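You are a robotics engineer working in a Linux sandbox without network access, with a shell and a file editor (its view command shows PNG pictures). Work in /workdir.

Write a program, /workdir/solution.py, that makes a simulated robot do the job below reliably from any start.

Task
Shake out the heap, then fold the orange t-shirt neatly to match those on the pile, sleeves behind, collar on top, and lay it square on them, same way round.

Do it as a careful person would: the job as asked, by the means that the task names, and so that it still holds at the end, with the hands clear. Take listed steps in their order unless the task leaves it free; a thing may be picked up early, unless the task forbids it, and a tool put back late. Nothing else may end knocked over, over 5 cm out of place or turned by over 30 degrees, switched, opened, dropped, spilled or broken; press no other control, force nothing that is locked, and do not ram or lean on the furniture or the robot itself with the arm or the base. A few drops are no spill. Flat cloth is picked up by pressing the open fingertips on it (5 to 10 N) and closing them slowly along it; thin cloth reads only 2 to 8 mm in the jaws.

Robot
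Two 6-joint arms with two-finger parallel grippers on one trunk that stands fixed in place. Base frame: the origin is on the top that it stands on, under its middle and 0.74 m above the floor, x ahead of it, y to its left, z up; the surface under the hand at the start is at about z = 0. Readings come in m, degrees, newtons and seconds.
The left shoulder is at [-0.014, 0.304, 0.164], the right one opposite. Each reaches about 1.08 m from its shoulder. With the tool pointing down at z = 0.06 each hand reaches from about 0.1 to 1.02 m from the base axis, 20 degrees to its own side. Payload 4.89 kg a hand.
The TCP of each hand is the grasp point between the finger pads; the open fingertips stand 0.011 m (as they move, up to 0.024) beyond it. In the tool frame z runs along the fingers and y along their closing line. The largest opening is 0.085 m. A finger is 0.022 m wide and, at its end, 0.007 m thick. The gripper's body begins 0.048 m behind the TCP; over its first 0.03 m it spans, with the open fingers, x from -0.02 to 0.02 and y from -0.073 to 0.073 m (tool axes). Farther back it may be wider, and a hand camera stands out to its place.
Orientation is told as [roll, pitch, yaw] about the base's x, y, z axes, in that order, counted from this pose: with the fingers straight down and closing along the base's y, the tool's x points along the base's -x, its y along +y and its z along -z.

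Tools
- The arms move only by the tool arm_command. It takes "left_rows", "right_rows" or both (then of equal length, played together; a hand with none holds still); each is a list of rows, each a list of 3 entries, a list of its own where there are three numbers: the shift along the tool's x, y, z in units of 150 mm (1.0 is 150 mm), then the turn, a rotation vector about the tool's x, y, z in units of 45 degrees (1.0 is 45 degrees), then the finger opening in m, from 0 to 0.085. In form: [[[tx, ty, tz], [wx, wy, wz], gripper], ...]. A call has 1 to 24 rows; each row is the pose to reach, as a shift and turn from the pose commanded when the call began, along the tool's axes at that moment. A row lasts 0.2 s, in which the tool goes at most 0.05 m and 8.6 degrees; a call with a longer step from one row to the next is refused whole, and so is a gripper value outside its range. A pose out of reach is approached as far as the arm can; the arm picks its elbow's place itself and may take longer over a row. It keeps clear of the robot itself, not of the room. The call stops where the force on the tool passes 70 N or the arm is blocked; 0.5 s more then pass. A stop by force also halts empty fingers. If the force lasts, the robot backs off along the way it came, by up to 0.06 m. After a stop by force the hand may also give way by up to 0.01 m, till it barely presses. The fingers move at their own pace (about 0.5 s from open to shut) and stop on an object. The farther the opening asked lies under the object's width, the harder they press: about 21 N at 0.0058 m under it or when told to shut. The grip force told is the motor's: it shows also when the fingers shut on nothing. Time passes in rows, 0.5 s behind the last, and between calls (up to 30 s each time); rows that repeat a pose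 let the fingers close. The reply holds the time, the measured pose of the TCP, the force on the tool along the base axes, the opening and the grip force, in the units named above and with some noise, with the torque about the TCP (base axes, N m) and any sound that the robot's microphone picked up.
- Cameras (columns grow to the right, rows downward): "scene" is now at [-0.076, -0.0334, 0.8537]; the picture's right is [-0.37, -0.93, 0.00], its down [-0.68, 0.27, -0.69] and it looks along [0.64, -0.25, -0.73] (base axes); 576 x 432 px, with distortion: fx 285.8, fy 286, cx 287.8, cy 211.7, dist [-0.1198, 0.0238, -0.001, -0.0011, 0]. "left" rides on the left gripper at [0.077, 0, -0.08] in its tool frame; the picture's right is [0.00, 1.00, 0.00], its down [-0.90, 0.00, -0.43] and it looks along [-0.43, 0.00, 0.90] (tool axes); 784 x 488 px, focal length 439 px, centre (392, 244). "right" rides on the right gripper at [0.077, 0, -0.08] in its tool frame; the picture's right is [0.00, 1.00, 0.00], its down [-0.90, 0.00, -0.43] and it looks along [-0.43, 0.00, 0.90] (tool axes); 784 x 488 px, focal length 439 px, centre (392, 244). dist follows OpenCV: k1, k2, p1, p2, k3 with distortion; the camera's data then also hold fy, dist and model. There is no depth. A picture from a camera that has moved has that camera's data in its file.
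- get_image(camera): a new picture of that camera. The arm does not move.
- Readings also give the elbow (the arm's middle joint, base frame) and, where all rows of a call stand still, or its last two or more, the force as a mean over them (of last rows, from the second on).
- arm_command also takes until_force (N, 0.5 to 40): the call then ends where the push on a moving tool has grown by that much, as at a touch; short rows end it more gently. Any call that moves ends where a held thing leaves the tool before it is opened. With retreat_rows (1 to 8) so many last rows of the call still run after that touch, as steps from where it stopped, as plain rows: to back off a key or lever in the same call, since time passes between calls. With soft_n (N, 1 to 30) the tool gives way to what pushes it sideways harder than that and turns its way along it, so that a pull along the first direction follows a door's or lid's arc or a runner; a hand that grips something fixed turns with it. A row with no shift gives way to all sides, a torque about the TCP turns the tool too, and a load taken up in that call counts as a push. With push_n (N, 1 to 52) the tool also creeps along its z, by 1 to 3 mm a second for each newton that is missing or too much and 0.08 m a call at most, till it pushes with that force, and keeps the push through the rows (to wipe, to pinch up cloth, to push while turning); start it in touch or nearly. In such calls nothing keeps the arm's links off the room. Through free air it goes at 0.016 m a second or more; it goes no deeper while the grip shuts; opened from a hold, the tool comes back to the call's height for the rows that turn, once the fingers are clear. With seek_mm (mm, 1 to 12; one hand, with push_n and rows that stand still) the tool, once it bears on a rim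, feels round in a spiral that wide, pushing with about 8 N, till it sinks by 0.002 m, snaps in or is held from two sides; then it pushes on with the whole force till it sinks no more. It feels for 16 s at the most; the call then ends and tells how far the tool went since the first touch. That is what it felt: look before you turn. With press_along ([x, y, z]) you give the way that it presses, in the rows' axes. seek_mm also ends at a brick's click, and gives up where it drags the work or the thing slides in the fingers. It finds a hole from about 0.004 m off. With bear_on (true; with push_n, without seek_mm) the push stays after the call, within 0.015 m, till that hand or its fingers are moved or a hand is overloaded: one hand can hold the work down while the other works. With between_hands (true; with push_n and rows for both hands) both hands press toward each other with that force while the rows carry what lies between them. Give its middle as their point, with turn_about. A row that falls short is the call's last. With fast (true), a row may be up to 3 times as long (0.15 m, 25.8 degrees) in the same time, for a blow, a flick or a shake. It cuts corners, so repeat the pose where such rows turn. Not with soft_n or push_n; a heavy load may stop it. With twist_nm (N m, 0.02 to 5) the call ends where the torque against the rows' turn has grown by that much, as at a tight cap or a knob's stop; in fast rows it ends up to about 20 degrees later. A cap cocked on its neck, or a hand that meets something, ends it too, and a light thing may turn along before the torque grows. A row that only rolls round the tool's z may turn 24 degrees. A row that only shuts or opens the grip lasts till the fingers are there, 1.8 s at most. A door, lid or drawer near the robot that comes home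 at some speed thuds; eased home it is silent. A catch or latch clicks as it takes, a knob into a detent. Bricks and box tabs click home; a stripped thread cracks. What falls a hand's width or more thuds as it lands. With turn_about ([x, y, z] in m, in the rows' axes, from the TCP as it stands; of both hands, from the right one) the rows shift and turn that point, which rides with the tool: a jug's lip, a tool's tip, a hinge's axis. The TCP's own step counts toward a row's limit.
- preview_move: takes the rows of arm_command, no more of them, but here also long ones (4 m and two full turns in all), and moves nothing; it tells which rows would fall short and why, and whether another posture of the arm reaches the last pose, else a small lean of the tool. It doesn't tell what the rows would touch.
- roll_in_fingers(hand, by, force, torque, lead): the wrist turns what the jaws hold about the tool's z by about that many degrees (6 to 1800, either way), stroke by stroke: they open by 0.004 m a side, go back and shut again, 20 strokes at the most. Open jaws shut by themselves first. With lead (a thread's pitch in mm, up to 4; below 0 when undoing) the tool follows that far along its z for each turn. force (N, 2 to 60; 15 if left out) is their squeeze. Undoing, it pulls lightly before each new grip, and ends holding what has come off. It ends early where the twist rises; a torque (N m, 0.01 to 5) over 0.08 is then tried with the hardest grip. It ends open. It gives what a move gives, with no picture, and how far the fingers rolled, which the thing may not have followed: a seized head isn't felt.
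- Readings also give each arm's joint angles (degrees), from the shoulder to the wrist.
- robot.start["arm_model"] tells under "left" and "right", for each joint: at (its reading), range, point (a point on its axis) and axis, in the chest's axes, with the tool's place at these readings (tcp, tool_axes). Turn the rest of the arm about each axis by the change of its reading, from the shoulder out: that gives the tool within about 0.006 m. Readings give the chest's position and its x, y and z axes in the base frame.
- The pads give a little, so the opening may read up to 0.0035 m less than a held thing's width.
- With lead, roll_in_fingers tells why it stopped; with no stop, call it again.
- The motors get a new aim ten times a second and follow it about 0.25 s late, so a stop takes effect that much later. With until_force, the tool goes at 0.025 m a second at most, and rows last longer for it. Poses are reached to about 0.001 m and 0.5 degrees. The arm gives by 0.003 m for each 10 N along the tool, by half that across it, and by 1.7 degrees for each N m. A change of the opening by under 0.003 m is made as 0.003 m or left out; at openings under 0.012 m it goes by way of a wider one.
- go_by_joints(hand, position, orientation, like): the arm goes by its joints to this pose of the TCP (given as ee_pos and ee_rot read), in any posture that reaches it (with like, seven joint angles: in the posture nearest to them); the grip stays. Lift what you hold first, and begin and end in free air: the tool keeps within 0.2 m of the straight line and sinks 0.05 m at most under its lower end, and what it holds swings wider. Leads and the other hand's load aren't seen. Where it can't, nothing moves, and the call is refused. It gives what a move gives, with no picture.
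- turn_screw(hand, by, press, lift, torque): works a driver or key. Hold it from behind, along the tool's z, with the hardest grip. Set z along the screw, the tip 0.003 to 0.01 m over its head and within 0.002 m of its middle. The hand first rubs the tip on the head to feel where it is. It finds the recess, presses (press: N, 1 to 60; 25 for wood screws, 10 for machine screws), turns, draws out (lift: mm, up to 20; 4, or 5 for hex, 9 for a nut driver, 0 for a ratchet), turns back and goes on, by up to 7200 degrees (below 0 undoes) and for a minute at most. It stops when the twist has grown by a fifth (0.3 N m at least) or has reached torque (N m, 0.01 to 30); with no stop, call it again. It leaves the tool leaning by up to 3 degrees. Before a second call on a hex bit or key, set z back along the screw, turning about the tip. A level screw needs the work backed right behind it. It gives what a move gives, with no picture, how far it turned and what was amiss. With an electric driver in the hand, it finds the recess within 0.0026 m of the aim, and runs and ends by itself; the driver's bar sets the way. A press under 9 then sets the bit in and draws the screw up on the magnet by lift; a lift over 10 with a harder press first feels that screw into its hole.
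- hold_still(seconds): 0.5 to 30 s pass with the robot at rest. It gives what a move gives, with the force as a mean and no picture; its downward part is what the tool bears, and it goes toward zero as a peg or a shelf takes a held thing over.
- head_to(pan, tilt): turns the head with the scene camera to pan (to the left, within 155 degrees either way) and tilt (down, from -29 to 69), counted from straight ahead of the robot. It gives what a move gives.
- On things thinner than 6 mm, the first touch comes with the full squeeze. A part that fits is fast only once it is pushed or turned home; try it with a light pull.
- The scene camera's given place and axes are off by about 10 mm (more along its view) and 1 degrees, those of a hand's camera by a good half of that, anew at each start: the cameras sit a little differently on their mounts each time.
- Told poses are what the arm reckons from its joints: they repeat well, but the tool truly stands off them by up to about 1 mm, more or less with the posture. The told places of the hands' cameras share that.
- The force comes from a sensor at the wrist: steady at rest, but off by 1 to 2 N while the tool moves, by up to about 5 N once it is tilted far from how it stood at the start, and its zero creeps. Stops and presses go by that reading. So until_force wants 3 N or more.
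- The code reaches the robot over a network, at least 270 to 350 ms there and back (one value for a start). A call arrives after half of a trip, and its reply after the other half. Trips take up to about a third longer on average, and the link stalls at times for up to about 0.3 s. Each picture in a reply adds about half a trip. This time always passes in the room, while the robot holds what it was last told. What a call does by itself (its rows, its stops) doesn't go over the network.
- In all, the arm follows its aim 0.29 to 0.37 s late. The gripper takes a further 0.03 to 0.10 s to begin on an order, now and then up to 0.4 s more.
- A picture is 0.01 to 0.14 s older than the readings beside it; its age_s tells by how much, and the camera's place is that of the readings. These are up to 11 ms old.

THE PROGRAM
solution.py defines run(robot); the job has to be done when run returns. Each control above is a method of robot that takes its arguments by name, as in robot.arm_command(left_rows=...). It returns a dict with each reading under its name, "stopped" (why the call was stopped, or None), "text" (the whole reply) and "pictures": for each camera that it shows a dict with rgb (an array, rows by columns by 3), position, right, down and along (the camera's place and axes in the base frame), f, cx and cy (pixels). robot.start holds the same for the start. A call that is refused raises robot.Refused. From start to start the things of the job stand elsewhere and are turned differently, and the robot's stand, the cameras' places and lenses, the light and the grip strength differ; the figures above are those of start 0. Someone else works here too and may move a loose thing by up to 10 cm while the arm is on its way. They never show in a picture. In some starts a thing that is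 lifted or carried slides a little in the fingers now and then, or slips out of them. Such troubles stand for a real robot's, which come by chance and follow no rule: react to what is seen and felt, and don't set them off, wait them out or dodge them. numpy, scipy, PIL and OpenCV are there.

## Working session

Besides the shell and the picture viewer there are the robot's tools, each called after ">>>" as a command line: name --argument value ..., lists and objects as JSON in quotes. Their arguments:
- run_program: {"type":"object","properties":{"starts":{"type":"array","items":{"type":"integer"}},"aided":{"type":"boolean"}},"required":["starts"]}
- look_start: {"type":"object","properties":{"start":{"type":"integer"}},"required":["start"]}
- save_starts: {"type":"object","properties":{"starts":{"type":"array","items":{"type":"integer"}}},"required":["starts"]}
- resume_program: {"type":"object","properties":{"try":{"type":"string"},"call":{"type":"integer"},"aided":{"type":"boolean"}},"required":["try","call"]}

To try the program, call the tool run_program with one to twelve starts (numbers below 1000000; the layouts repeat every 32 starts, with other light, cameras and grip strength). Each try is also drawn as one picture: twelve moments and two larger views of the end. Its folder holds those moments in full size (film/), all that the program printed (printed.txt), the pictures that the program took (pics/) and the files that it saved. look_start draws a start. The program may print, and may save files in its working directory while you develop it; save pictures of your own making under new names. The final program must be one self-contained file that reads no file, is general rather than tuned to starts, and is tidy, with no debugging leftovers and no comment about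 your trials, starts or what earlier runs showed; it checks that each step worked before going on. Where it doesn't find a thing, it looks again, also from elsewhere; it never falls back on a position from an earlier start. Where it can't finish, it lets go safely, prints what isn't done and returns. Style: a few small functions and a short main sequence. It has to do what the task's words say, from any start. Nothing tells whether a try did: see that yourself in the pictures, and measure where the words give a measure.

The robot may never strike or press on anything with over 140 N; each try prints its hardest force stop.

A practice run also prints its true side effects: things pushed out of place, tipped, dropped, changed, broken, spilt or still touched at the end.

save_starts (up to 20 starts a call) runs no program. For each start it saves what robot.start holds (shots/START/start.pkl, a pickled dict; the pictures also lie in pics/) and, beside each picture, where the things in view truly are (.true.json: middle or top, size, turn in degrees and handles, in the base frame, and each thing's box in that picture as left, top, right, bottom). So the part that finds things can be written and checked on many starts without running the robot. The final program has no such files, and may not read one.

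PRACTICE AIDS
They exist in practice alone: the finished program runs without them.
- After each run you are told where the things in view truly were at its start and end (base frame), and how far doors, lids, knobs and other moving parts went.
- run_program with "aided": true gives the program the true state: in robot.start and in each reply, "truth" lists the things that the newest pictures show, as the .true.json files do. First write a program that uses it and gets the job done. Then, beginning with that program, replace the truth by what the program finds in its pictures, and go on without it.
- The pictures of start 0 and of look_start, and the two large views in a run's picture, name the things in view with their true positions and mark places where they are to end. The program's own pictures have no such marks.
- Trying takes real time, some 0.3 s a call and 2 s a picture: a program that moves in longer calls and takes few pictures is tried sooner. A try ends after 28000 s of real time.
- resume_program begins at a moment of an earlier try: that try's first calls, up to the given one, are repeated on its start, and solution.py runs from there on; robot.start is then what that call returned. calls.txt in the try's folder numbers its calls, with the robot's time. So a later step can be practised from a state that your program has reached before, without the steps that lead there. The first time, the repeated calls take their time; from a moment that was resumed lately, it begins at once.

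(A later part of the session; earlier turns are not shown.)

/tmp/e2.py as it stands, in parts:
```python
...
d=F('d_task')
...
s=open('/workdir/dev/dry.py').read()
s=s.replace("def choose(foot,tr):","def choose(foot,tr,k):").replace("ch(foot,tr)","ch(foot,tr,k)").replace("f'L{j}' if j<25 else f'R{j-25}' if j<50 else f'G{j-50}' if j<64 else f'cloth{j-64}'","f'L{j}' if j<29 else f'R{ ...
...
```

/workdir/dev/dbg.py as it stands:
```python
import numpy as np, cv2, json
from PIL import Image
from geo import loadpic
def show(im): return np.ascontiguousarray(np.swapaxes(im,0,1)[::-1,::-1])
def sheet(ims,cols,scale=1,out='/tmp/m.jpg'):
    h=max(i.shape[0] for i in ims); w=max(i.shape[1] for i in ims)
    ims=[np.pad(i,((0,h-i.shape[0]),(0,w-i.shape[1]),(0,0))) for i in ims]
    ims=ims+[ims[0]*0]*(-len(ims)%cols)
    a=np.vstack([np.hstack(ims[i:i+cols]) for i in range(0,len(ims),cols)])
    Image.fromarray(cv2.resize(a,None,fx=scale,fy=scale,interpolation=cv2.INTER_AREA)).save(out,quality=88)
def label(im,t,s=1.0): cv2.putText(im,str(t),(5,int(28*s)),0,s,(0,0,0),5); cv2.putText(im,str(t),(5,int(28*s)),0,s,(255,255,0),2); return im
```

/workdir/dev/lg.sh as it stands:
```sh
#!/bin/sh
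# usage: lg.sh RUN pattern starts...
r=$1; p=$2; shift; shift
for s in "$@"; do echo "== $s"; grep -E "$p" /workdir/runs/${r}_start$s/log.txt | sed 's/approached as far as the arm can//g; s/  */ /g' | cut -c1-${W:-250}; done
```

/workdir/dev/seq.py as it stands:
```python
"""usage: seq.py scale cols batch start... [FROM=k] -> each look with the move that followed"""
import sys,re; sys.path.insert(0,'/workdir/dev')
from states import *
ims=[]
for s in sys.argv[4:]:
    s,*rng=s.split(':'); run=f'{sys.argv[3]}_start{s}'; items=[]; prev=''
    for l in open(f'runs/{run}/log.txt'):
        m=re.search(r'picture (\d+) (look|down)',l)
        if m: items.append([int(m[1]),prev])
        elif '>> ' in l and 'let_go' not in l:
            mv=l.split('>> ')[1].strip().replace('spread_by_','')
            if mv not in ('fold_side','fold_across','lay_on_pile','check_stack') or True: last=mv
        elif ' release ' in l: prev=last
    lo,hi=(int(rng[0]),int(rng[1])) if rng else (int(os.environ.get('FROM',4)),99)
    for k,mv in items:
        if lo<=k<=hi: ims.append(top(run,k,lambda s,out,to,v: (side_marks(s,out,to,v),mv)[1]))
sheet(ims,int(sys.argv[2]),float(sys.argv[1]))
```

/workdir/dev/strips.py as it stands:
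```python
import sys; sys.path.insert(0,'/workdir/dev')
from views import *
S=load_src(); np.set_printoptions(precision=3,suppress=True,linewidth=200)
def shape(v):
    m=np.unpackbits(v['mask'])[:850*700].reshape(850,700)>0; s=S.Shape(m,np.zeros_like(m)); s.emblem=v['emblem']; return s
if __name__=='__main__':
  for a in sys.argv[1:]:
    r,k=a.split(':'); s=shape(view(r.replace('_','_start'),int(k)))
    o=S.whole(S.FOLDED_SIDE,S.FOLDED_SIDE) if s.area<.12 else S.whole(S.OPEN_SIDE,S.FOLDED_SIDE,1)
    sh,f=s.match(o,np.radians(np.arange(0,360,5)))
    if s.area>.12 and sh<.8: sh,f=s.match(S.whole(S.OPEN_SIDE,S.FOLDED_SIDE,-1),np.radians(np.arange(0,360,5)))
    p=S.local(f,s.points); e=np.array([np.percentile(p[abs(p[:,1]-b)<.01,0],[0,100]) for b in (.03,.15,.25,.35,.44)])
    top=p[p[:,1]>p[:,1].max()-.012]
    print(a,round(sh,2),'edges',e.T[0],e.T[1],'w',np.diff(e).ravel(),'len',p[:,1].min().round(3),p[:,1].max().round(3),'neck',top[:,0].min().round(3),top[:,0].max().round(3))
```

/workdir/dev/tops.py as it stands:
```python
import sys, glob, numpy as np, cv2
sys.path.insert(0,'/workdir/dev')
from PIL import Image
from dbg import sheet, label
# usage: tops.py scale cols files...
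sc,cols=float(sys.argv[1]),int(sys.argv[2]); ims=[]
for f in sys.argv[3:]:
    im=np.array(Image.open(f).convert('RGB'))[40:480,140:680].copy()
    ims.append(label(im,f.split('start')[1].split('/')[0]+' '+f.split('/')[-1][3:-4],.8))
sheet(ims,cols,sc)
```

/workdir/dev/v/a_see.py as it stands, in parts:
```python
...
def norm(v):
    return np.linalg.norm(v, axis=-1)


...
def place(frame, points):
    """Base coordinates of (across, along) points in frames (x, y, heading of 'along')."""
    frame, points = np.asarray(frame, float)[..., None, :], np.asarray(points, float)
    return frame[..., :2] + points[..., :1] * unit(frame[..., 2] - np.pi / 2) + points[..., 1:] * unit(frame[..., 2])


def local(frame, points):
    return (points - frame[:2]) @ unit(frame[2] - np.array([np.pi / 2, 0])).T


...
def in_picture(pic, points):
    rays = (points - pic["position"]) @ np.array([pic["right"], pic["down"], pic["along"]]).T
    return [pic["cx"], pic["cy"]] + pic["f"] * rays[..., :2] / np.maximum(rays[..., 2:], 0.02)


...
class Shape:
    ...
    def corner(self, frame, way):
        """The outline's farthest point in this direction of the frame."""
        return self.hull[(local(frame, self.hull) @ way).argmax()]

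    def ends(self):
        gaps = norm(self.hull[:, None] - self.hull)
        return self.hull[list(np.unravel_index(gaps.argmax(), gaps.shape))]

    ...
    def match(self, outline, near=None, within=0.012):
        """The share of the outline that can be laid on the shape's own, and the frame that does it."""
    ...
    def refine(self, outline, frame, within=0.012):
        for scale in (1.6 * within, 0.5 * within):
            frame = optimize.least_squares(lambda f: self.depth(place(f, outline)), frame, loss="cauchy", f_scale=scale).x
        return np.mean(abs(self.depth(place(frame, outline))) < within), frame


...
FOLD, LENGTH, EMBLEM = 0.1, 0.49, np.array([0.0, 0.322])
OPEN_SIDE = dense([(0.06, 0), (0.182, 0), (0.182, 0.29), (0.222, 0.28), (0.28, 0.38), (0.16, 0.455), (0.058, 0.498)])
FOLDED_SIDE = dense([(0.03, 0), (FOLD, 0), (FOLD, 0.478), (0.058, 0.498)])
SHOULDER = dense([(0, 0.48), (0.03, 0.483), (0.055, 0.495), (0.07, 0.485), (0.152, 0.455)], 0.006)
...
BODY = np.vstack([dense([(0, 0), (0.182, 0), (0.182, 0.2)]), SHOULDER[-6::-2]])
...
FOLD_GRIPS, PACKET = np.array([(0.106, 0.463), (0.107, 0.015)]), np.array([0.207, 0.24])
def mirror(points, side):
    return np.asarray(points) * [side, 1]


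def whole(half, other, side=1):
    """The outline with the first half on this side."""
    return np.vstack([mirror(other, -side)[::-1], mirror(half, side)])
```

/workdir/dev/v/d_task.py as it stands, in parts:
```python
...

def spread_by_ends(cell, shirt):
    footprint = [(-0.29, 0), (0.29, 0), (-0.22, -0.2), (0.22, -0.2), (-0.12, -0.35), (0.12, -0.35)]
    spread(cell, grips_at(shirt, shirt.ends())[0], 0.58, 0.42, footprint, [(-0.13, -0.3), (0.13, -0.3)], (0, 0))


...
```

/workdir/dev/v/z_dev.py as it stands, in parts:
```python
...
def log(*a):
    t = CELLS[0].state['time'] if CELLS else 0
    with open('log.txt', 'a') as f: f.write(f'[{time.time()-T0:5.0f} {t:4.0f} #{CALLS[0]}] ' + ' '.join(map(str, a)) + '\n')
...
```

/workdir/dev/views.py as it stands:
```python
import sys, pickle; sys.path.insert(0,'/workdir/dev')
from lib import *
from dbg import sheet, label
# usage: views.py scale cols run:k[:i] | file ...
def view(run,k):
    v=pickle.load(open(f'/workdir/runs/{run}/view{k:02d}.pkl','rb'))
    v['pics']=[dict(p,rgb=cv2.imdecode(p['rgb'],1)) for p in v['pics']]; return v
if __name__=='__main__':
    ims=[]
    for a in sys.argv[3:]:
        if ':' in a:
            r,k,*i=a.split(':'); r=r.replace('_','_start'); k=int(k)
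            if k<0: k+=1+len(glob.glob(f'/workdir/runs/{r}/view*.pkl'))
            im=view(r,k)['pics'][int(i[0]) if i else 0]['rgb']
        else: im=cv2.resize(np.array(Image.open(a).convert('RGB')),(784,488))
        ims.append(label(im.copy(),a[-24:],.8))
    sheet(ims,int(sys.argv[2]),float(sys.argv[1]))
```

View /tmp/m.jpg

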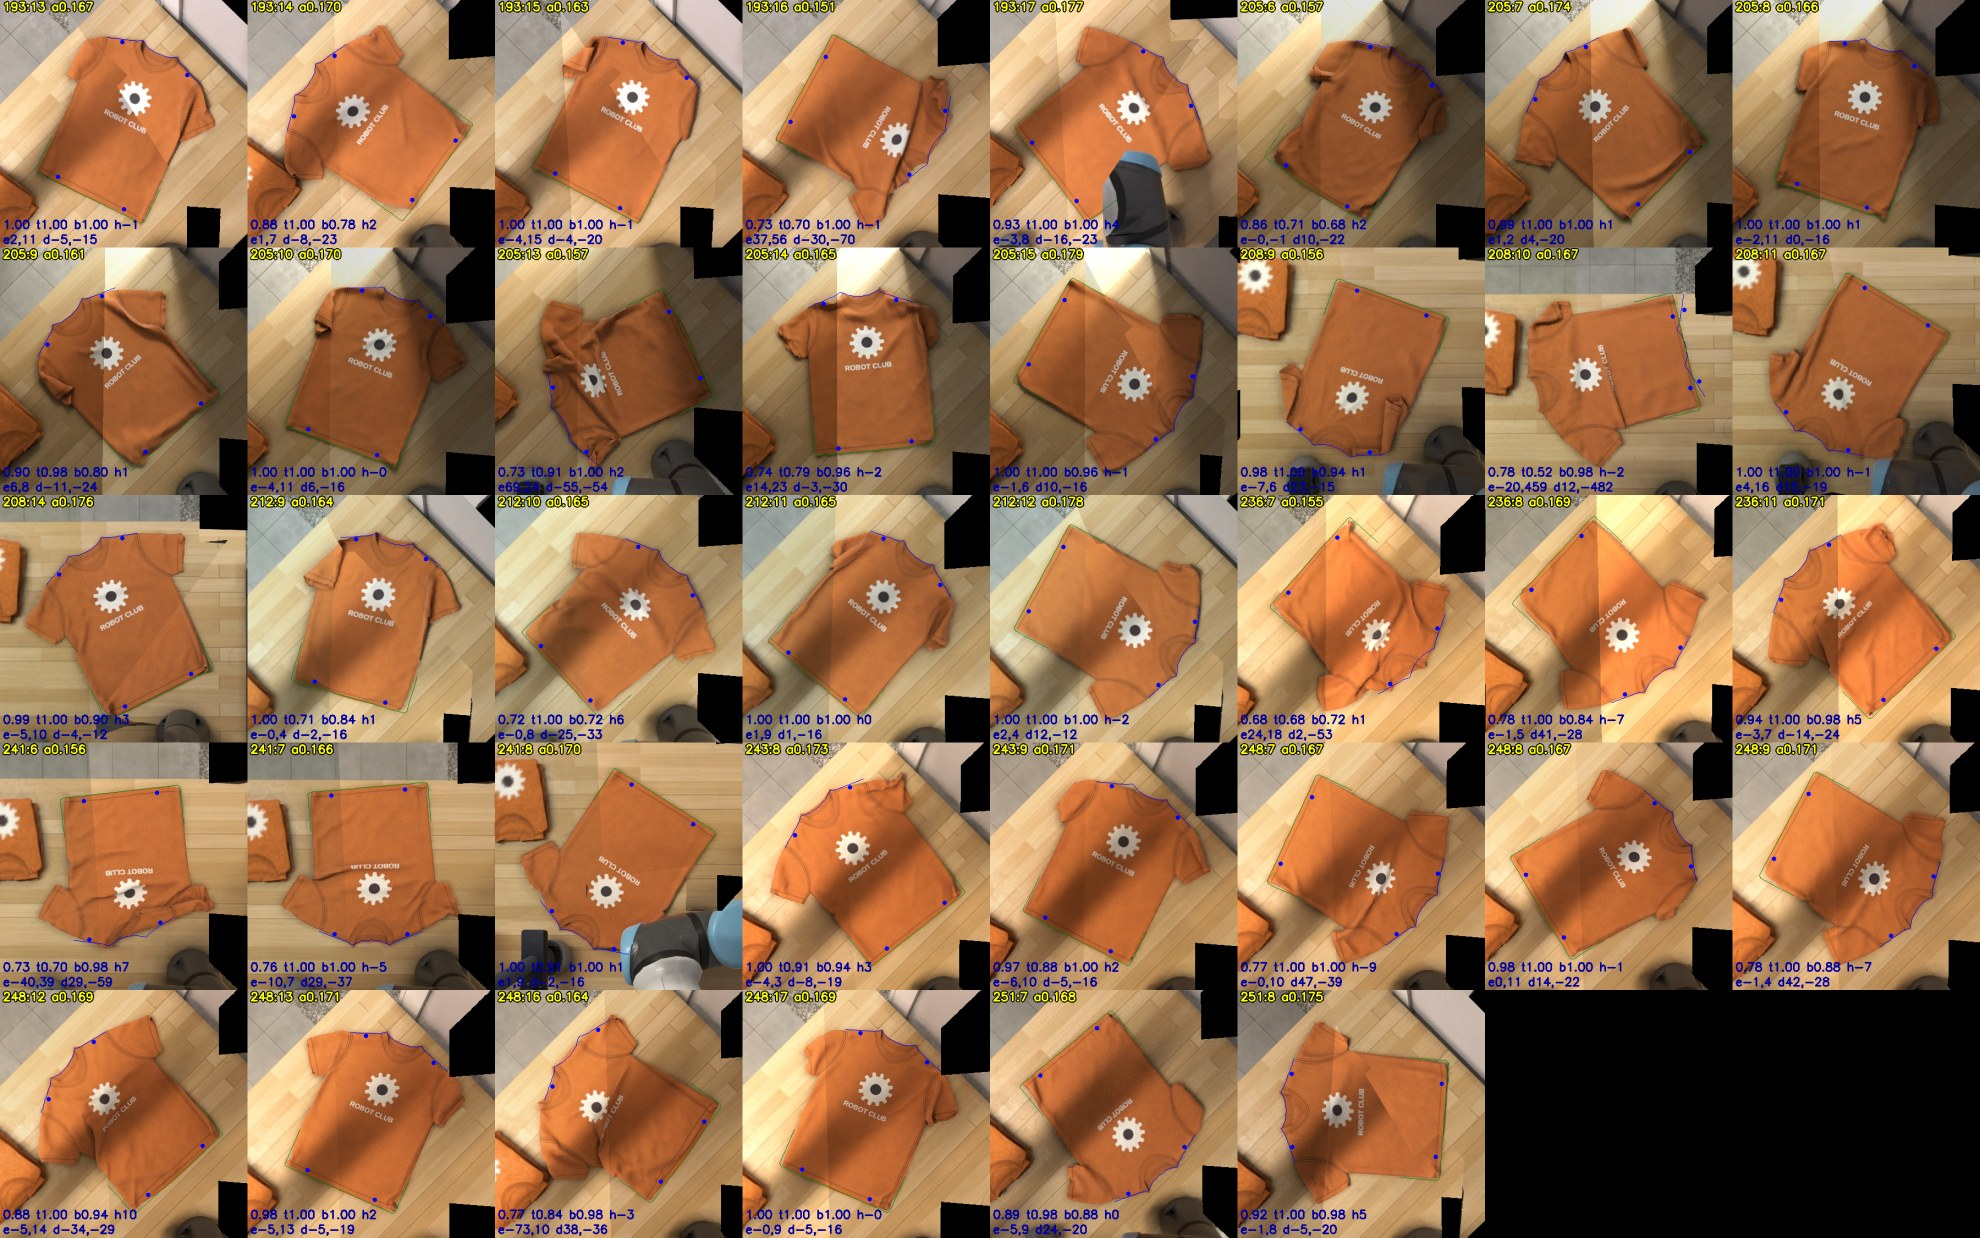

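```bash
cd /workdir; cat > dev/halftest.py <<'E'
import sys,re; sys.path.insert(0,'/workdir/dev')
from strips import *
globals().update({k:getattr(S,k) for k in 'whole mirror place local norm wrap dense SHOULDER BODY EMBLEM FOLD_GRIPS OPEN_SIDE FOLDED_SIDE'.split()})
for b in sys.argv[1:]:
  for f in sorted(glob.glob(f'runs/{b}_*/log.txt')):
    run=f.split('/')[1]; last=''
    for l in open(f):
        if '>> ' in l: last=l.split('>> ')[1].strip(); first=True
        m=re.search(r'picture (\d+) look',l)
        if m and last=='fold_side' and first:
            first=False; v=view(run,int(m[1])); s=shape(v)
            sh,fr,side=max(((*s.match(whole(OPEN_SIDE,FOLDED_SIDE,d),within=.02),d) for d in (-1,1)),key=lambda m:m[0])
            sh2,fr=s.refine(whole(SHOULDER,FOLDED_SIDE[8:],side),fr,.008)
            NECK=SHOULDER[:14]; ns,nf=s.refine(whole(SHOULDER,NECK,side),fr,.006)
            p=mirror(local(fr,s.points),side)
            e=[p[abs(p[:,1]-b)<.01,0].min() for b in (.05,.25,.42)]; o=[p[abs(p[:,1]-b)<.01,0].max() for b in (.05,.25)]
            print(run[4:],m[1],f'{s.area:.3f} {sh:.2f} {sh2:.2f} neck',mirror(local(fr,place(nf,[(0,.48)])),side)[0],'edge',np.array(e),'open',np.array(o),'hem',mirror(local(fr,s.corner(fr,[side,-1])),side),p[abs(p[:,0]+.08)<.01,1].min().round(3),'cuff',mirror(local(fr,s.corner(fr,[side,.1])),side))
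E
python3 dev/halftest.py 012 011
```

```text
start193 3 0.142 1.00 1.00 neck [-0.002  0.481] edge [-0.1   -0.101 -0.1  ] open [0.178 0.177] hem [ 0.175 -0.001] 0.001 cuff [0.273 0.371]
start193 18 0.139 1.00 1.00 neck [0.002 0.482] edge [-0.1   -0.1   -0.101] open [0.169 0.176] hem [0.166 0.005] 0.009 cuff [0.268 0.372]
start205 11 0.128 0.83 0.90 neck [-0.028  0.48 ] edge [-0.102 -0.1   -0.1  ] open [0.173 0.164] hem [0.171 0.027] 0.012 cuff [0.236 0.395]
start205 16 0.133 1.00 0.96 neck [-0.012  0.48 ] edge [-0.101 -0.099 -0.097] open [0.169 0.167] hem [0.168 0.022] 0.017 cuff [0.256 0.39 ]
start208 12 0.131 0.85 0.87 neck [-0.028  0.478] edge [-0.102 -0.098 -0.101] open [0.165 0.16 ] hem [0.164 0.025] 0.0 cuff [0.248 0.395]
start208 15 0.135 1.00 1.00 neck [-0.008  0.482] edge [-0.101 -0.099 -0.099] open [0.166 0.169] hem [0.161 0.005] 0.007 cuff [0.261 0.377]
start212 13 0.133 0.97 0.94 neck [-0.021  0.482] edge [-0.102 -0.101 -0.1  ] open [0.167 0.164] hem [0.165 0.018] -0.002 cuff [0.25  0.392]
start226 3 0.141 1.00 0.99 neck [-0.003  0.479] edge [-0.1   -0.101 -0.101] open [0.185 0.179] hem [0.185 0.01 ] 0.003 cuff [0.269 0.383]
start236 9 0.131 0.99 0.96 neck [-0.011  0.483] edge [-0.103 -0.099 -0.101] open [0.162 0.157] hem [0.16  0.026] 0.005 cuff [0.254 0.373]
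start236 12 0.136 1.00 0.94 neck [-0.015  0.477] edge [-0.103 -0.096 -0.105] open [0.172 0.172] hem [0.166 0.014] 0.007 cuff [0.255 0.382]
start241 9 0.136 1.00 0.97 neck [-0.004  0.483] edge [-0.101 -0.099 -0.099] open [0.179 0.174] hem [0.176 0.022] 0.007 cuff [0.257 0.388]
start243 10 0.134 1.00 0.96 neck [-0.012  0.482] edge [-0.1   -0.1   -0.101] open [0.17  0.167] hem [0.168 0.016] 0.007 cuff [0.257 0.381]
start248 10 0.132 1.00 0.91 neck [-0.02   0.483] edge [-0.105 -0.097 -0.103] open [0.166 0.159] hem [0.166 0.024] 0.004 cuff [0.252 0.385]
start248 14 0.130 0.83 0.87 neck [-0.011  0.485] edge [-0.102 -0.1   -0.101] open [0.172 0.161] hem [0.171 0.03 ] 0.014 cuff [0.24  0.405]
start248 18 0.128 0.80 0.86 neck [-0.031  0.484] edge [-0.101 -0.1   -0.1  ] open [0.164 0.156] hem [0.164 0.037] 0.009 cuff [0.239 0.402]
start251 9 0.134 1.00 0.94 neck [-0.007  0.485] edge [-0.101 -0.099 -0.1  ] open [0.164 0.169] hem [0.166 0.018] 0.013 cuff [0.26 0.38]
start129 3 0.144 1.00 0.96 neck [-0.     0.478] edge [-0.099 -0.101 -0.098] open [0.189 0.184] hem [0.187 0.005] -0.003 cuff [0.274 0.386]
start130 3 0.140 1.00 1.00 neck [-0.001  0.482] edge [-0.1   -0.101 -0.098] open [0.182 0.175] hem [0.179 0.007] 0.005 cuff [0.265 0.378]
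start131 3 0.138 1.00 1.00 neck [-0.002  0.485] edge [-0.104 -0.1   -0.1  ] open [0.174 0.177] hem [0.173 0.01 ] 0.014 cuff [0.265 0.376]
start132 3 0.142 1.00 0.99 neck [0.008 0.482] edge [-0.101 -0.1   -0.103] open [0.178 0.183] hem [0.172 0.004] 0.012 cuff [0.277 0.37 ]
start137 3 0.141 1.00 0.97 neck [-0.002  0.478] edge [-0.102 -0.101 -0.1  ] open [0.174 0.179] hem [0.169 0.002] -0.001 cuff [0.272 0.382]
start187 8 0.133 0.91 1.00 neck [-0.005  0.484] edge [-0.099 -0.101 -0.1  ] open [0.17  0.168] hem [0.164 0.03 ] 0.008 cuff [0.262 0.37 ]
```

```bash
cd /workdir; W=230 sh dev/lg.sh 012 'picture|>> |!!|choose|plan|shut|aim|call:|release' 218 | tail -72;  python3 dev/tops.py .6 6 runs/012_start218/top*look*
```

```text
[ 3074 406 #139] choose ((6, 3), [3.785 4.25 5.09 4.595 4.803 4.445]) 
[ 3080 406 #139] plan (5, (19, 2, 6)) 
[ 3106 429 #143] aim [-0. -0.] [-0. -0.]
[ 3112 432 #144] call: left hand out of reach, : row 3 (row 3: the arm would meet the robot's body; short by 0.034 m and 0.0 degrees) model 0.013 k37 l[0.091 0.04 0.036][-45. -0. 0.] F[0. 0. 0.] w0.04 r[ 0.456 -0.33 0.003][135. -3
[ 3192 436 #146] shut 10 l 0deg w0.0035 r 5deg w0.004
[ 3531 453 #151] release l[0.024 0.083 0.015][-75. 18. 6.] F[ 2. -1. 0.] w0.0035 r[ 0.177 -0.479 0.015][105. 44. 27.] F[ 0. 2. -0.] w0.004
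[ 3854 475 #160] picture 12 look 3
[ 3855 475 #160] >> spread_by_side
[ 3858 475 #160] choose ((6, 3), [7.585 7.178 6.966 8.631 6.128 7.931]) 
[ 3861 475 #160] choose ((6, 3), [5.694 5.528 5.322 5.451 5.05 6.099]) 
[ 3866 475 #160] plan (4, (19, 2, 6)) 
[ 4072 494 #163] aim [ 0.016 -0.008] [-0. -0.]
[ 4090 497 #164] call: stopped in row 4 (left hand): the arm was blocked (arm near the robot's body); the commanded pose is now the measured one model -0.005 k64 l[0.056 0.032 0.09 ][-9. 27. 12.] F[ 2. 1. -0.] w0.0403 r[ 0.341 -0.
[ 4104 499 #165] call: left hand out of reach, : row 3 (row 3: the arm would meet the robot's body; short by 0.015 m and 6.0 degrees) model -0.005 k64 l[0.055 0.03 0.043][-9. 34. 6.] F[ 2. -0. 0.] w0.0403 r[ 0.337 -0.011 0.026][17
[ 4115 500 #166] call: left hand out of reach, : row 1 (row 1: the arm would meet the robot's body; short by 0.017 m and 6.0 degrees) model -0.005 k64 l[0.055 0.03 0.043][-9. 34. 6.] F[2. 0. 0.] w0.0403 r[ 0.336 -0.011 0.023][171.
[ 4128 502 #167] shut 10 l 34deg w0.0 r 5deg w0.0
[ 4159 506 #170] shut 10 l 34deg w0.0 r 5deg w0.0
[ 4187 511 #173] shut 10 l 34deg w0.0 r 5deg w0.0
[ 4187 511 #173] release l[0.05 0.018 0.047][-9. 34. 6.] F[2. 0. 0.] w0.0 r[ 0.33 -0.026 0.024][171. 5. -0.] F[ 0. -0. 1.] w0.0
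[ 4205 515 #175] !! pinch the fingers found no cloth
[ 4205 515 #175] !! spread_by_side the fingers found no cloth
[ 4205 515 #175] >> let_go
[ 4299 532 #181] picture 13 look 3
[ 4300 532 #181] >> spread_by_side
[ 4303 532 #181] choose ((6, 3), [8.635 8.236 9.293 8.875 7.991 7.839]) 
[ 4307 532 #181] choose ((6, 3), [4.92 4.398 5.607 3.756 4.852 5.008]) 
[ 4312 532 #181] plan (5, (19, 2, 6)) 
[ 4427 552 #184] aim [ 0.02 -0.012] [-0. -0.]
[ 4442 555 #185] call: stopped in row 5 (left hand): the arm was blocked (arm near the robot's body); the commanded pose is now the measured one model -0.010 k64 l[0.059 0.026 0.079][-10. 29. 11.] F[2. 1. 0.] w0.0403 r[ 0.339 -0.0
[ 4451 556 #186] call: left hand out of reach, : row 2 (row 2: the arm would meet the robot's body; short by 0.013 m and 5.0 degrees) model -0.010 k64 l[0.059 0.025 0.041][-10. 34. 5.] F[2. 0. 0.] w0.0403 r[ 0.336 -0.014 0.025][17
[ 4458 558 #187] call: left hand out of reach, : row 1 (row 1: the arm would meet the robot's body; short by 0.017 m and 6.0 degrees) model -0.010 k64 l[0.058 0.026 0.041][-10. 34. 5.] F[2. 0. 0.] w0.0403 r[ 0.336 -0.013 0.014][17
[ 4475 560 #188] shut 10 l 34deg w0.0 r 5deg w0.0
[ 4505 564 #190] call: stopped in row 2 (left hand): the arm was blocked (arm near the robot's body); the commanded pose is now the measured one model 0.014 k4 l[0.051 0.021 0.044][-10. 34. 6.] F[ 2. 0. -0.] w0.0605 r[ 0.332 -0.01
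[ 4555 567 #191] shut 10 l 34deg w0.0 r 5deg w0.0
[ 4636 574 #194] shut 10 l 34deg w0.0 r 5deg w0.0
[ 4636 574 #194] release l[0.054 0.006 0.042][-10. 34. 5.] F[5. 3. 9.] w0.0 r[ 0.33 -0.024 0.003][170. 5. -1.] F[-1. -0. 11.] w0.0
[ 4661 578 #196] !! pinch the fingers found no cloth
[ 4661 578 #196] !! spread_by_side the fingers found no cloth
[ 4661 578 #196] >> let_go
[ 4763 596 #202] picture 14 look 3
[ 4764 596 #202] >> spread_by_side
[ 4768 596 #202] choose ((6, 3), [7.195 2.773 6.818 4.348 3.843 3.975]) 
[ 4771 596 #202] choose ((6, 3), [4.823 4.274 3.91 5.278 4.243 4.554]) 
[ 4777 596 #202] plan (2, (19, 2, 6)) 
[ 4968 616 #205] aim [ 0.016 -0.012] [-0.004 0.004]
[ 4978 620 #206] call: stopped in row 5 (left hand): the arm was blocked (arm near the robot's body); the commanded pose is now the measured one left hand out of reach, : row 5 (row 5: the arm would meet the robot's body; short by
[ 4985 621 #207] call: left hand out of reach, : row 2 (row 2: the arm would meet the robot's body; short by 0.017 m and 7.0 degrees) model -0.012 k64 l[0.055 0.026 0.043][-14. 33. 4.] F[ 2. -0. 0.] w0.0403 r[ 0.334 -0.036 0.024][
[ 4990 622 #208] call: left hand out of reach, : row 1 (row 1: the arm would meet the robot's body; short by 0.018 m and 7.0 degrees) model -0.012 k64 l[0.055 0.026 0.043][-14. 33. 4.] F[ 2. -0. -0.] w0.0403 r[ 0.334 -0.036 0.014]
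[ 4999 624 #209] shut 10 l 34deg w0.0 r 3deg w0.0
[ 5020 629 #212] shut 10 l 34deg w0.0 r 3deg w0.0
[ 5063 635 #215] shut 10 l 34deg w0.0 r 3deg w0.0019
[ 5063 635 #215] release l[0.054 0.006 0.042][-14. 34. 4.] F[6. 3. 7.] w0.0 r[ 0.334 -0.047 0.004][166. 3. -0.] F[-1. 0. 9.] w0.0019
[ 5089 640 #217] !! pinch the fingers found no cloth
[ 5089 640 #217] !! spread_by_side the fingers found no cloth
[ 5089 640 #217] >> let_go
[ 5177 657 #223] picture 15 look 3
[ 5178 657 #223] >> spread_by_side
[ 5181 657 #223] choose ((6, 3), [6.911 6.835 6.277 6.979 4.285 7.349]) 
[ 5185 657 #223] choose ((6, 3), [4.882 4.001 5.485 4.907 4.536 4.383]) 
[ 5190 657 #223] plan (2, (19, 2, 6)) 
[ 5280 678 #226] aim [ 0.016 -0.008] [-0. -0.]
[ 5287 681 #227] call: stopped in row 4 (left hand): the arm was blocked (arm near the robot's body); the commanded pose is now the measured one model -0.005 k64 l[0.055 0.032 0.091][-10. 27. 12.] F[ 1. 1. -0.] w0.04 r[ 0.345 -0.0
[ 5294 682 #228] call: left hand out of reach, : row 3 (row 3: the arm would meet the robot's body; short by 0.015 m and 6.0 degrees) model -0.005 k64 l[0.055 0.029 0.043][-10. 34. 6.] F[ 2. -0. 0.] w0.04 r[ 0.342 -0.019 0.026][17
[ 5301 684 #229] call: left hand out of reach, : row 1 (row 1: the arm would meet the robot's body; short by 0.016 m and 6.0 degrees) model -0.005 k64 l[0.055 0.029 0.043][-10. 34. 6.] F[ 2. -0. 0.] w0.04 r[ 0.343 -0.019 0.024][17
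[ 5311 685 #230] shut 10 l 35deg w0.0 r 3deg w0.0
[ 5337 690 #233] shut 10 l 35deg w0.0 r 3deg w0.0
[ 5397 695 #236] shut 10 l 35deg w0.0 r 3deg w0.0
[ 5397 695 #236] release l[0.054 0.012 0.045][-10. 34. 6.] F[ 2. 0. -0.] w0.0 r[ 0.336 -0.033 0.024][170. 3. 0.] F[-0. 0. 0.] w0.0
[ 5428 698 #238] !! pinch the fingers found no cloth
[ 5428 698 #238] !! spread_by_side the fingers found no cloth
[ 5428 698 #238] >> let_go
[ 5547 716 #244] picture 16 look 3
```

View /tmp/m.jpg

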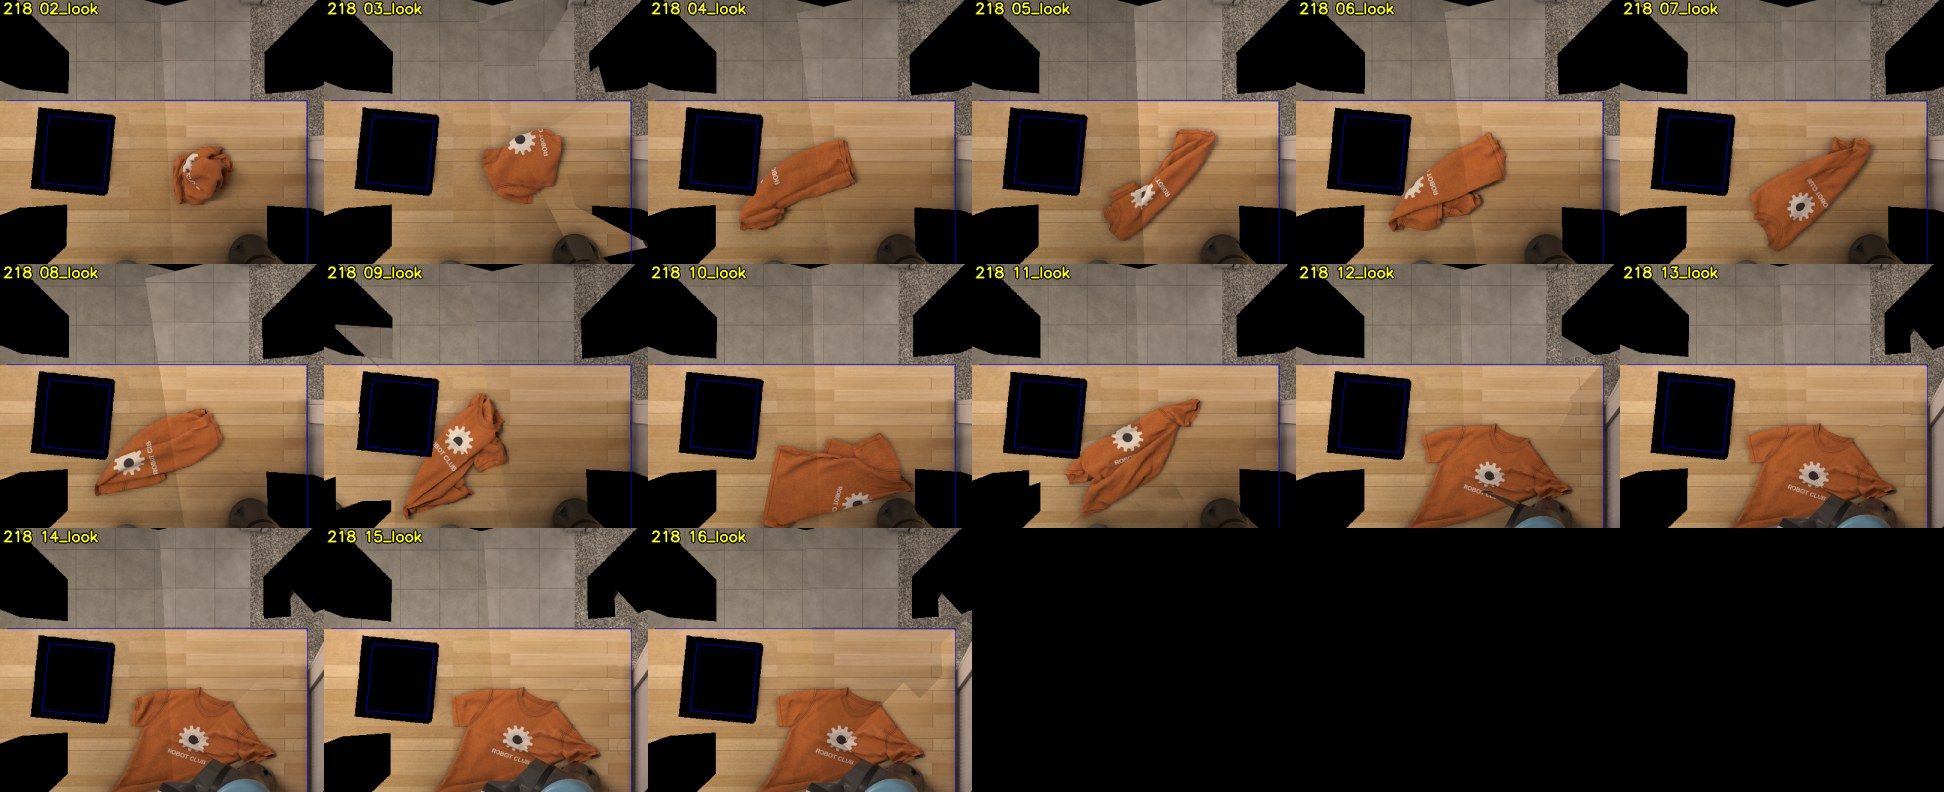

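```bash
cd /workdir; python3 dev/views.py .8 2 012_218:13:0 012_218:13:2 $(ls runs/012_start218/pics/*left.png | tail -3 | head -1) runs/012_start218/film/$(ls runs/012_start218/film | tail -1); ls runs/012_start218/film; grep -h "robot's body" runs/01[0-2]*/log.txt | grep -oE "(left|right) hand.{0,25}|model.*" | paste - - | cut -c1-220 | sed 's/  */ /g' | head -40
```

```text
00_0s.png
01_36s.png
02_68s.png
03_95s.png
04_131s.png
05_169s.png
06_226s.png
07_290s.png
08_362s.png
09_453s.png
10_584s.png
11_717s.png
left hand out of reach, approached	model 0.011 k3 l[0.063 0.021 0.018][-75. 16. 11.] F[ 1. -0. -0.] w0.0067 r[ 0.192 -0.451 0.014][106. 38. 30.] F[0. 1. 1.] w0.0032
left hand out of reach, approached	model 0.013 k37 l[0.091 0.04 0.036][-45. -0. 0.] F[0. 0. 0.] w0.04 r[ 0.456 -0.33 0.003][135. -3. 3.] F[ 0. -0. 1.] w0.0403
left hand): the arm was blocked (a	model -0.005 k64 l[0.056 0.032 0.09 ][-9. 27. 12.] F[ 2. 1. -0.] w0.0403 r[ 0.341 -0.008 0.09 ][171. 3. 0.] F[-0. -0. 1.] w0.0397
left hand out of reach, approached	model -0.005 k64 l[0.055 0.03 0.043][-9. 34. 6.] F[ 2. -0. 0.] w0.0403 r[ 0.337 -0.011 0.026][171. 5. 0.] F[-0. -0. 1.] w0.0397
left hand out of reach, approached	model -0.005 k64 l[0.055 0.03 0.043][-9. 34. 6.] F[2. 0. 0.] w0.0403 r[ 0.336 -0.011 0.023][171. 5. -0.] F[ 0. -0. 1.] w0.0397
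left hand): the arm was blocked (a	model -0.010 k64 l[0.059 0.026 0.079][-10. 29. 11.] F[2. 1. 0.] w0.0403 r[ 0.339 -0.011 0.079][170. 3. 1.] F[-1. -0. 0.] w0.0397
left hand out of reach, approached	model -0.010 k64 l[0.059 0.025 0.041][-10. 34. 5.] F[2. 0. 0.] w0.0403 r[ 0.336 -0.014 0.025][170. 5. 0.] F[-0. -0. 1.] w0.0397
left hand out of reach, approached	model -0.010 k64 l[0.058 0.026 0.041][-10. 34. 5.] F[2. 0. 0.] w0.0403 r[ 0.336 -0.013 0.014][170. 5. -1.] F[ 0. -0. 1.] w0.0397
left hand): the arm was blocked (a	model 0.014 k4 l[0.051 0.021 0.044][-10. 34. 6.] F[ 2. 0. -0.] w0.0605 r[ 0.332 -0.018 0.013][170. 5. -1.] F[-0. 0. 0.] w0.06
left hand): the arm was blocked (a	left hand out of reach, approached
model -0.012 k64 l[0.057 0.027 0.07 ][-14. 29. 9.] F[ 2. 0. -0.] w0.0403 r[ 0.336 -0.033 0.071][166. 3. 1.] F[ 0. -0. 0.] w0.0408	left hand out of reach, approached
model -0.012 k64 l[0.055 0.026 0.043][-14. 33. 4.] F[ 2. -0. 0.] w0.0403 r[ 0.334 -0.036 0.024][166. 3. 0.] F[-0. -0. 1.] w0.0408	left hand out of reach, approached
model -0.012 k64 l[0.055 0.026 0.043][-14. 33. 4.] F[ 2. -0. -0.] w0.0403 r[ 0.334 -0.036 0.014][166. 3. -0.] F[ 0. -0. 1.] w0.0408	left hand): the arm was blocked (a
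model -0.005 k64 l[0.055 0.032 0.091][-10. 27. 12.] F[ 1. 1. -0.] w0.04 r[ 0.345 -0.017 0.091][169. 2. 1.] F[-1. 0. -0.] w0.0397	left hand out of reach, approached
model -0.005 k64 l[0.055 0.029 0.043][-10. 34. 6.] F[ 2. -0. 0.] w0.04 r[ 0.342 -0.019 0.026][170. 3. 0.] F[-0. -0. 1.] w0.0397	left hand out of reach, approached
model -0.005 k64 l[0.055 0.029 0.043][-10. 34. 6.] F[ 2. -0. 0.] w0.04 r[ 0.343 -0.019 0.024][170. 3. 0.] F[-1. -0. 1.] w0.0397	
```

View /tmp/m.jpg

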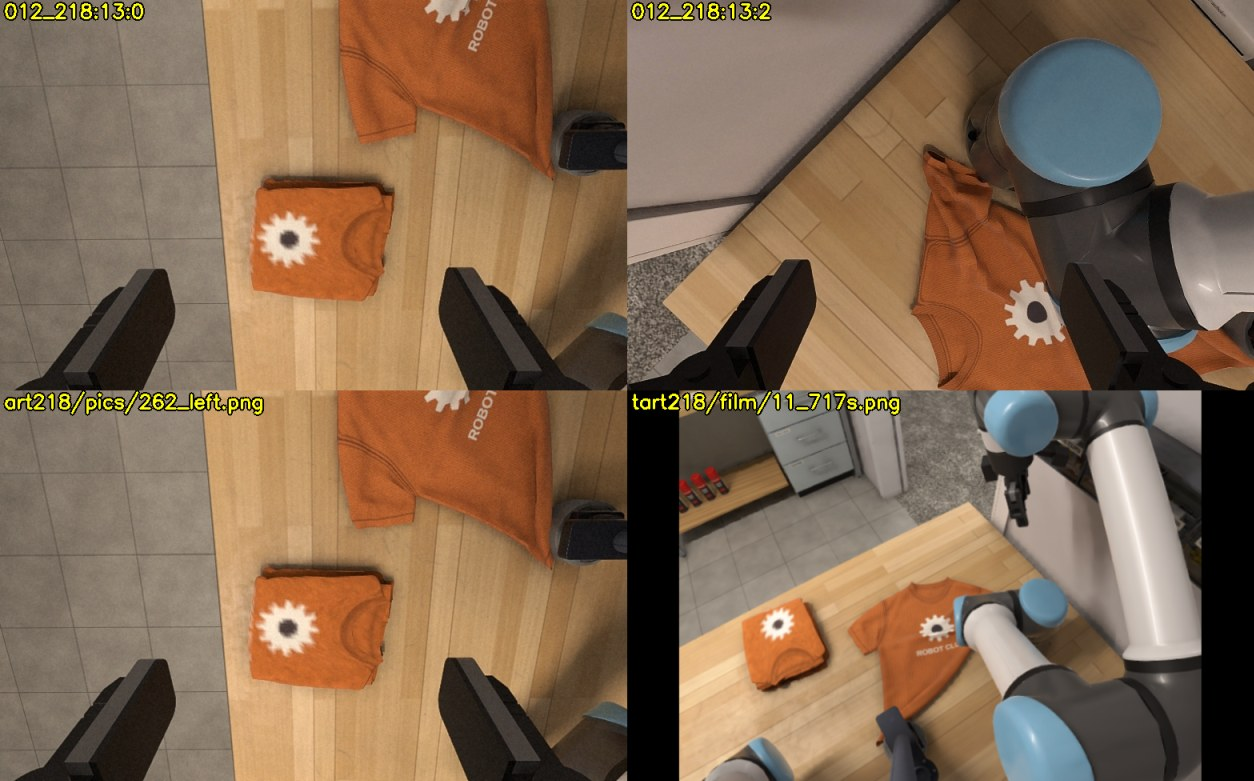

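```bash
cd /workdir; cat > dev/ropes.py <<'E'
import sys,re; sys.path.insert(0,'/workdir/dev')
from strips import *
for b in sys.argv[1:]:
  for f in sorted(glob.glob(f'runs/{b}_*/log.txt')):
    run=f.split('/')[1]; last=''; out=[]; w=None
    for l in open(f):
        if '>> ' in l and 'let_go' not in l: last=l.split('>> ')[1].strip(); w=None
        if ' release ' in l: w=re.findall(r'w([\d.]+)',l)
        m=re.search(r'picture (\d+) look',l)
        if m and last in('dangle','spread_by_ends') and w:
            s=shape(view(run,int(m[1]))); out.append(f"{m[1]}:"+(f"w{float(w[1])*1000:.1f} L{S.norm(np.subtract(*s.ends())):.2f}" if last=='dangle' else f"ENDS w{float(w[0])*1000:.1f},{float(w[1])*1000:.1f} a{s.area:.3f}")); w=None
    if out: print(run[4:],' | '.join(out))
E
python3 dev/ropes.py 012 011 009; python3 dev/seq.py .6 7 012 218:3:9 212:2:5 208:3:8 193:8:11
```

```text
start193 10:w3.2 L0.42 | 11:w2.9 L0.56 | 12:ENDS w2.5,3.6 a0.122
start198 3:w4.1 L0.31 | 4:w3.7 L0.57 | 5:ENDS w0.0,3.1 a0.067 | 8:ENDS w0.0,4.1 a0.066 | 10:ENDS w0.0,4.1 a0.066 | 11:ENDS w0.0,3.7 a0.066 | 12:ENDS w43.2,4.1 a0.066 | 13:ENDS w9.9,4.1 a0.066 | 14:ENDS w0.0,4.1 a0.066 | 16:ENDS w0.0,4.1 a0.066 | 17:ENDS w0.0,4.1 a0.066 | 21:ENDS w0.0,4.1 a0.066 | 22:ENDS w0.0,4.1 a0.066 | 23:ENDS w0.0,4.1 a0.066 | 24:ENDS w0.0,4.1 a0.066 | 25:ENDS w0.0,4.1 a0.066 | 26:ENDS w0.0,4.1 a0.066 | 27:ENDS w0.0,4.1 a0.066 | 30:ENDS w0.0,4.1 a0.066 | 32:ENDS w31.6,4.4 a0.066 | 33:w4.4 L0.37 | 34:w3.7 L0.52
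start205 3:w5.2 L0.44 | 4:w3.6 L0.53 | 5:ENDS w3.2,3.6 a0.111
start208 3:w5.3 L0.44 | 4:w4.8 L0.51 | 5:ENDS w3.9,4.5 a0.078 | 6:w3.6 L0.35 | 7:w3.6 L0.56 | 8:ENDS w3.6,3.6 a0.116
start212 3:w6.9 L0.39 | 4:w7.2 L0.47 | 5:w3.6 L0.48 | 6:w3.6 L0.50 | 7:ENDS w4.5,2.4 a0.109
start218 3:w4.5 L0.29 | 4:w4.0 L0.45 | 5:w3.5 L0.47 | 6:w3.5 L0.46 | 7:w5.1 L0.48 | 8:w3.2 L0.47 | 9:w4.0 L0.49 | 10:ENDS w6.7,3.2 a0.096 | 11:w2.4 L0.55 | 12:ENDS w3.5,4.0 a0.111
start236 3:w6.5 L0.39 | 4:w3.2 L0.52 | 5:ENDS w3.6,4.0 a0.115
start241 3:w5.2 L0.32 | 4:w3.6 L0.49 | 5:ENDS w3.6,4.8 a0.138
start243 3:w3.9 L0.28 | 4:w4.4 L0.49 | 5:ENDS w3.9,3.1 a0.135
start248 3:w6.4 L0.43 | 4:w3.6 L0.55 | 5:ENDS w4.0,3.2 a0.120
start251 3:w4.4 L0.41 | 4:w4.1 L0.53 | 5:ENDS w3.7,4.8 a0.073
start131 6:w4.0 L0.32 | 7:w2.7 L0.55 | 8:ENDS w4.0,3.5 a0.112 | 11:w3.5 L0.46 | 12:ENDS w4.7,3.5 a0.089
start134 3:w3.6 L0.30 | 4:w3.9 L0.56 | 5:ENDS w3.6,3.6 a0.114 | 9:w3.6 L0.51
start137 6:w3.5 L0.46 | 10:w1.8 L0.54 | 11:ENDS w0.0,3.2 a0.011
start140 3:w4.8 L0.43 | 4:w4.0 L0.51 | 5:ENDS w3.5,3.5 a0.090 | 6:w3.5 L0.52 | 7:ENDS w3.5,4.0 a0.110
start147 3:w3.9 L0.31 | 4:w3.9 L0.46 | 5:ENDS w7.6,2.8 a0.075 | 8:w2.8 L0.53 | 9:ENDS w3.2,3.2 a0.134
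start152 3:w6.8 L0.44 | 4:w4.7 L0.51 | 5:ENDS w3.6,3.2 a0.087 | 6:w4.3 L0.53 | 7:ENDS w4.0,0.0 a0.044 | 9:w6.5 L0.33
start173 3:w7.7 L0.44 | 4:w4.3 L0.52 | 5:ENDS w3.6,0.0 a0.045 | 7:w2.4 L0.46 | 8:ENDS w4.8,3.6 a0.074 | 9:w4.1 L0.40 | 10:w4.1 L0.50 | 11:ENDS w3.6,3.6 a0.102
start180 3:w6.8 L0.38 | 4:w4.8 L0.45 | 5:ENDS w4.8,4.0 a0.103 | 7:w4.4 L0.37 | 8:w2.9 L0.52 | 9:ENDS w3.5,4.0 a0.107 | 10:w3.5 L0.48
start187 3:w7.6 L0.40 | 4:w4.0 L0.52 | 5:ENDS w3.6,3.3 a0.125 | 11:w3.3 L0.40 | 12:w3.6 L0.55
start70 3:w4.0 L0.31 | 4:w3.6 L0.55 | 5:ENDS w4.0,2.9 a0.113
start75 5:w4.3 L0.52 | 6:w1.9 L0.54 | 7:ENDS w4.0,3.2 a0.112
start76 3:w5.1 L0.45 | 4:w3.9 L0.51 | 5:ENDS w4.3,1.6 a0.096 | 7:w2.3 L0.47
start80 3:w5.9 L0.41 | 4:w5.1 L0.45 | 6:w3.2 L0.50 | 7:w5.1 L0.51 | 8:w3.2 L0.48
start83 3:w4.1 L0.27 | 4:w4.9 L0.49 | 5:ENDS w4.1,2.3 a0.112
start85 3:w5.9 L0.38 | 4:w4.3 L0.48 | 5:ENDS w5.9,3.5 a0.064
```

View /tmp/m.jpg

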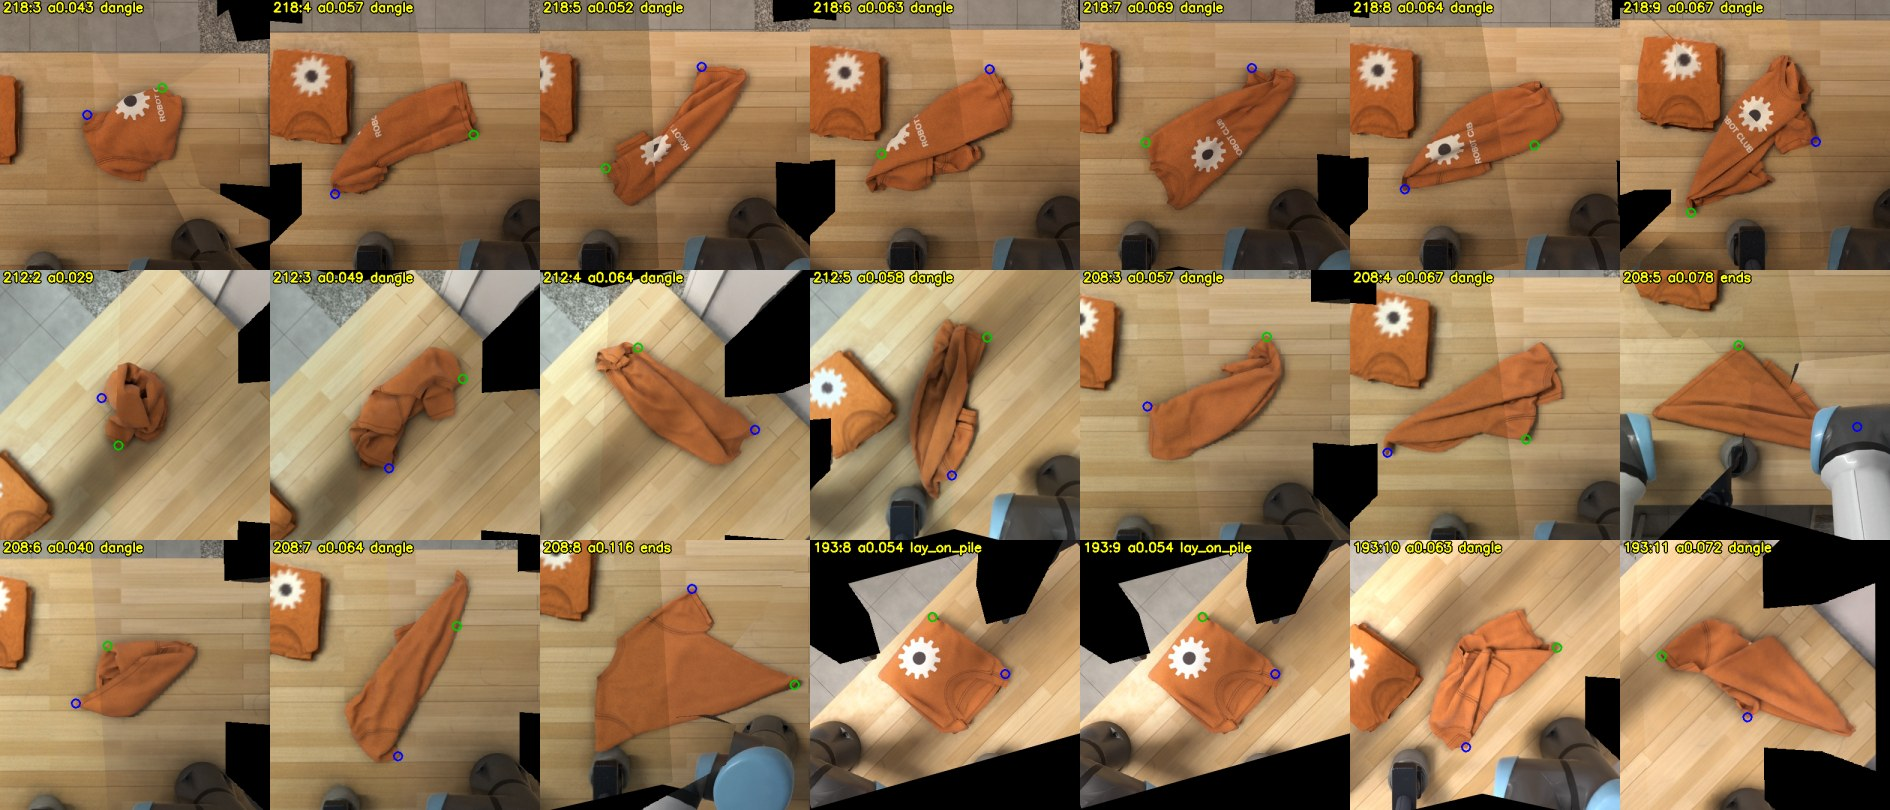

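```bash
cd /workdir; cat > /tmp/t.py <<'E'
import sys; sys.path.insert(0,'/workdir/dev')
from strips import *
from dbg import sheet,label
ims=[]; res=.001; half=.15
for run,k,i in (('012_start218',13,0),('012_start208',5,2),('012_start208',5,3),('012_start212',5,0),('012_start241',8,2),('012_start198',4,0)):
  v=view(run,k)
  if i>=len(v['pics']): continue
  pic=v['pics'][i]
  for h in (0,.04):
    g=np.stack(np.meshgrid(np.arange(half,-half,-res),np.arange(half,-half,-res)),-1)[...,::-1]
    px_=S.in_picture(pic,np.dstack([g,np.full(g.shape[:2],h)])).astype('f4'); out=cv2.remap(pic['rgb'],px_,None,1)
    cv2.circle(out,(150,150),60,(255,0,0),1); cv2.circle(out,(150,150),2,(255,0,0),-1); ims.append(label(out,f"{run[-3:]} h{h} {pic['position'].round(2)}",.5))
sheet(ims,6,1)
E
python3 /tmp/t.py
```

```text
(no output)
```

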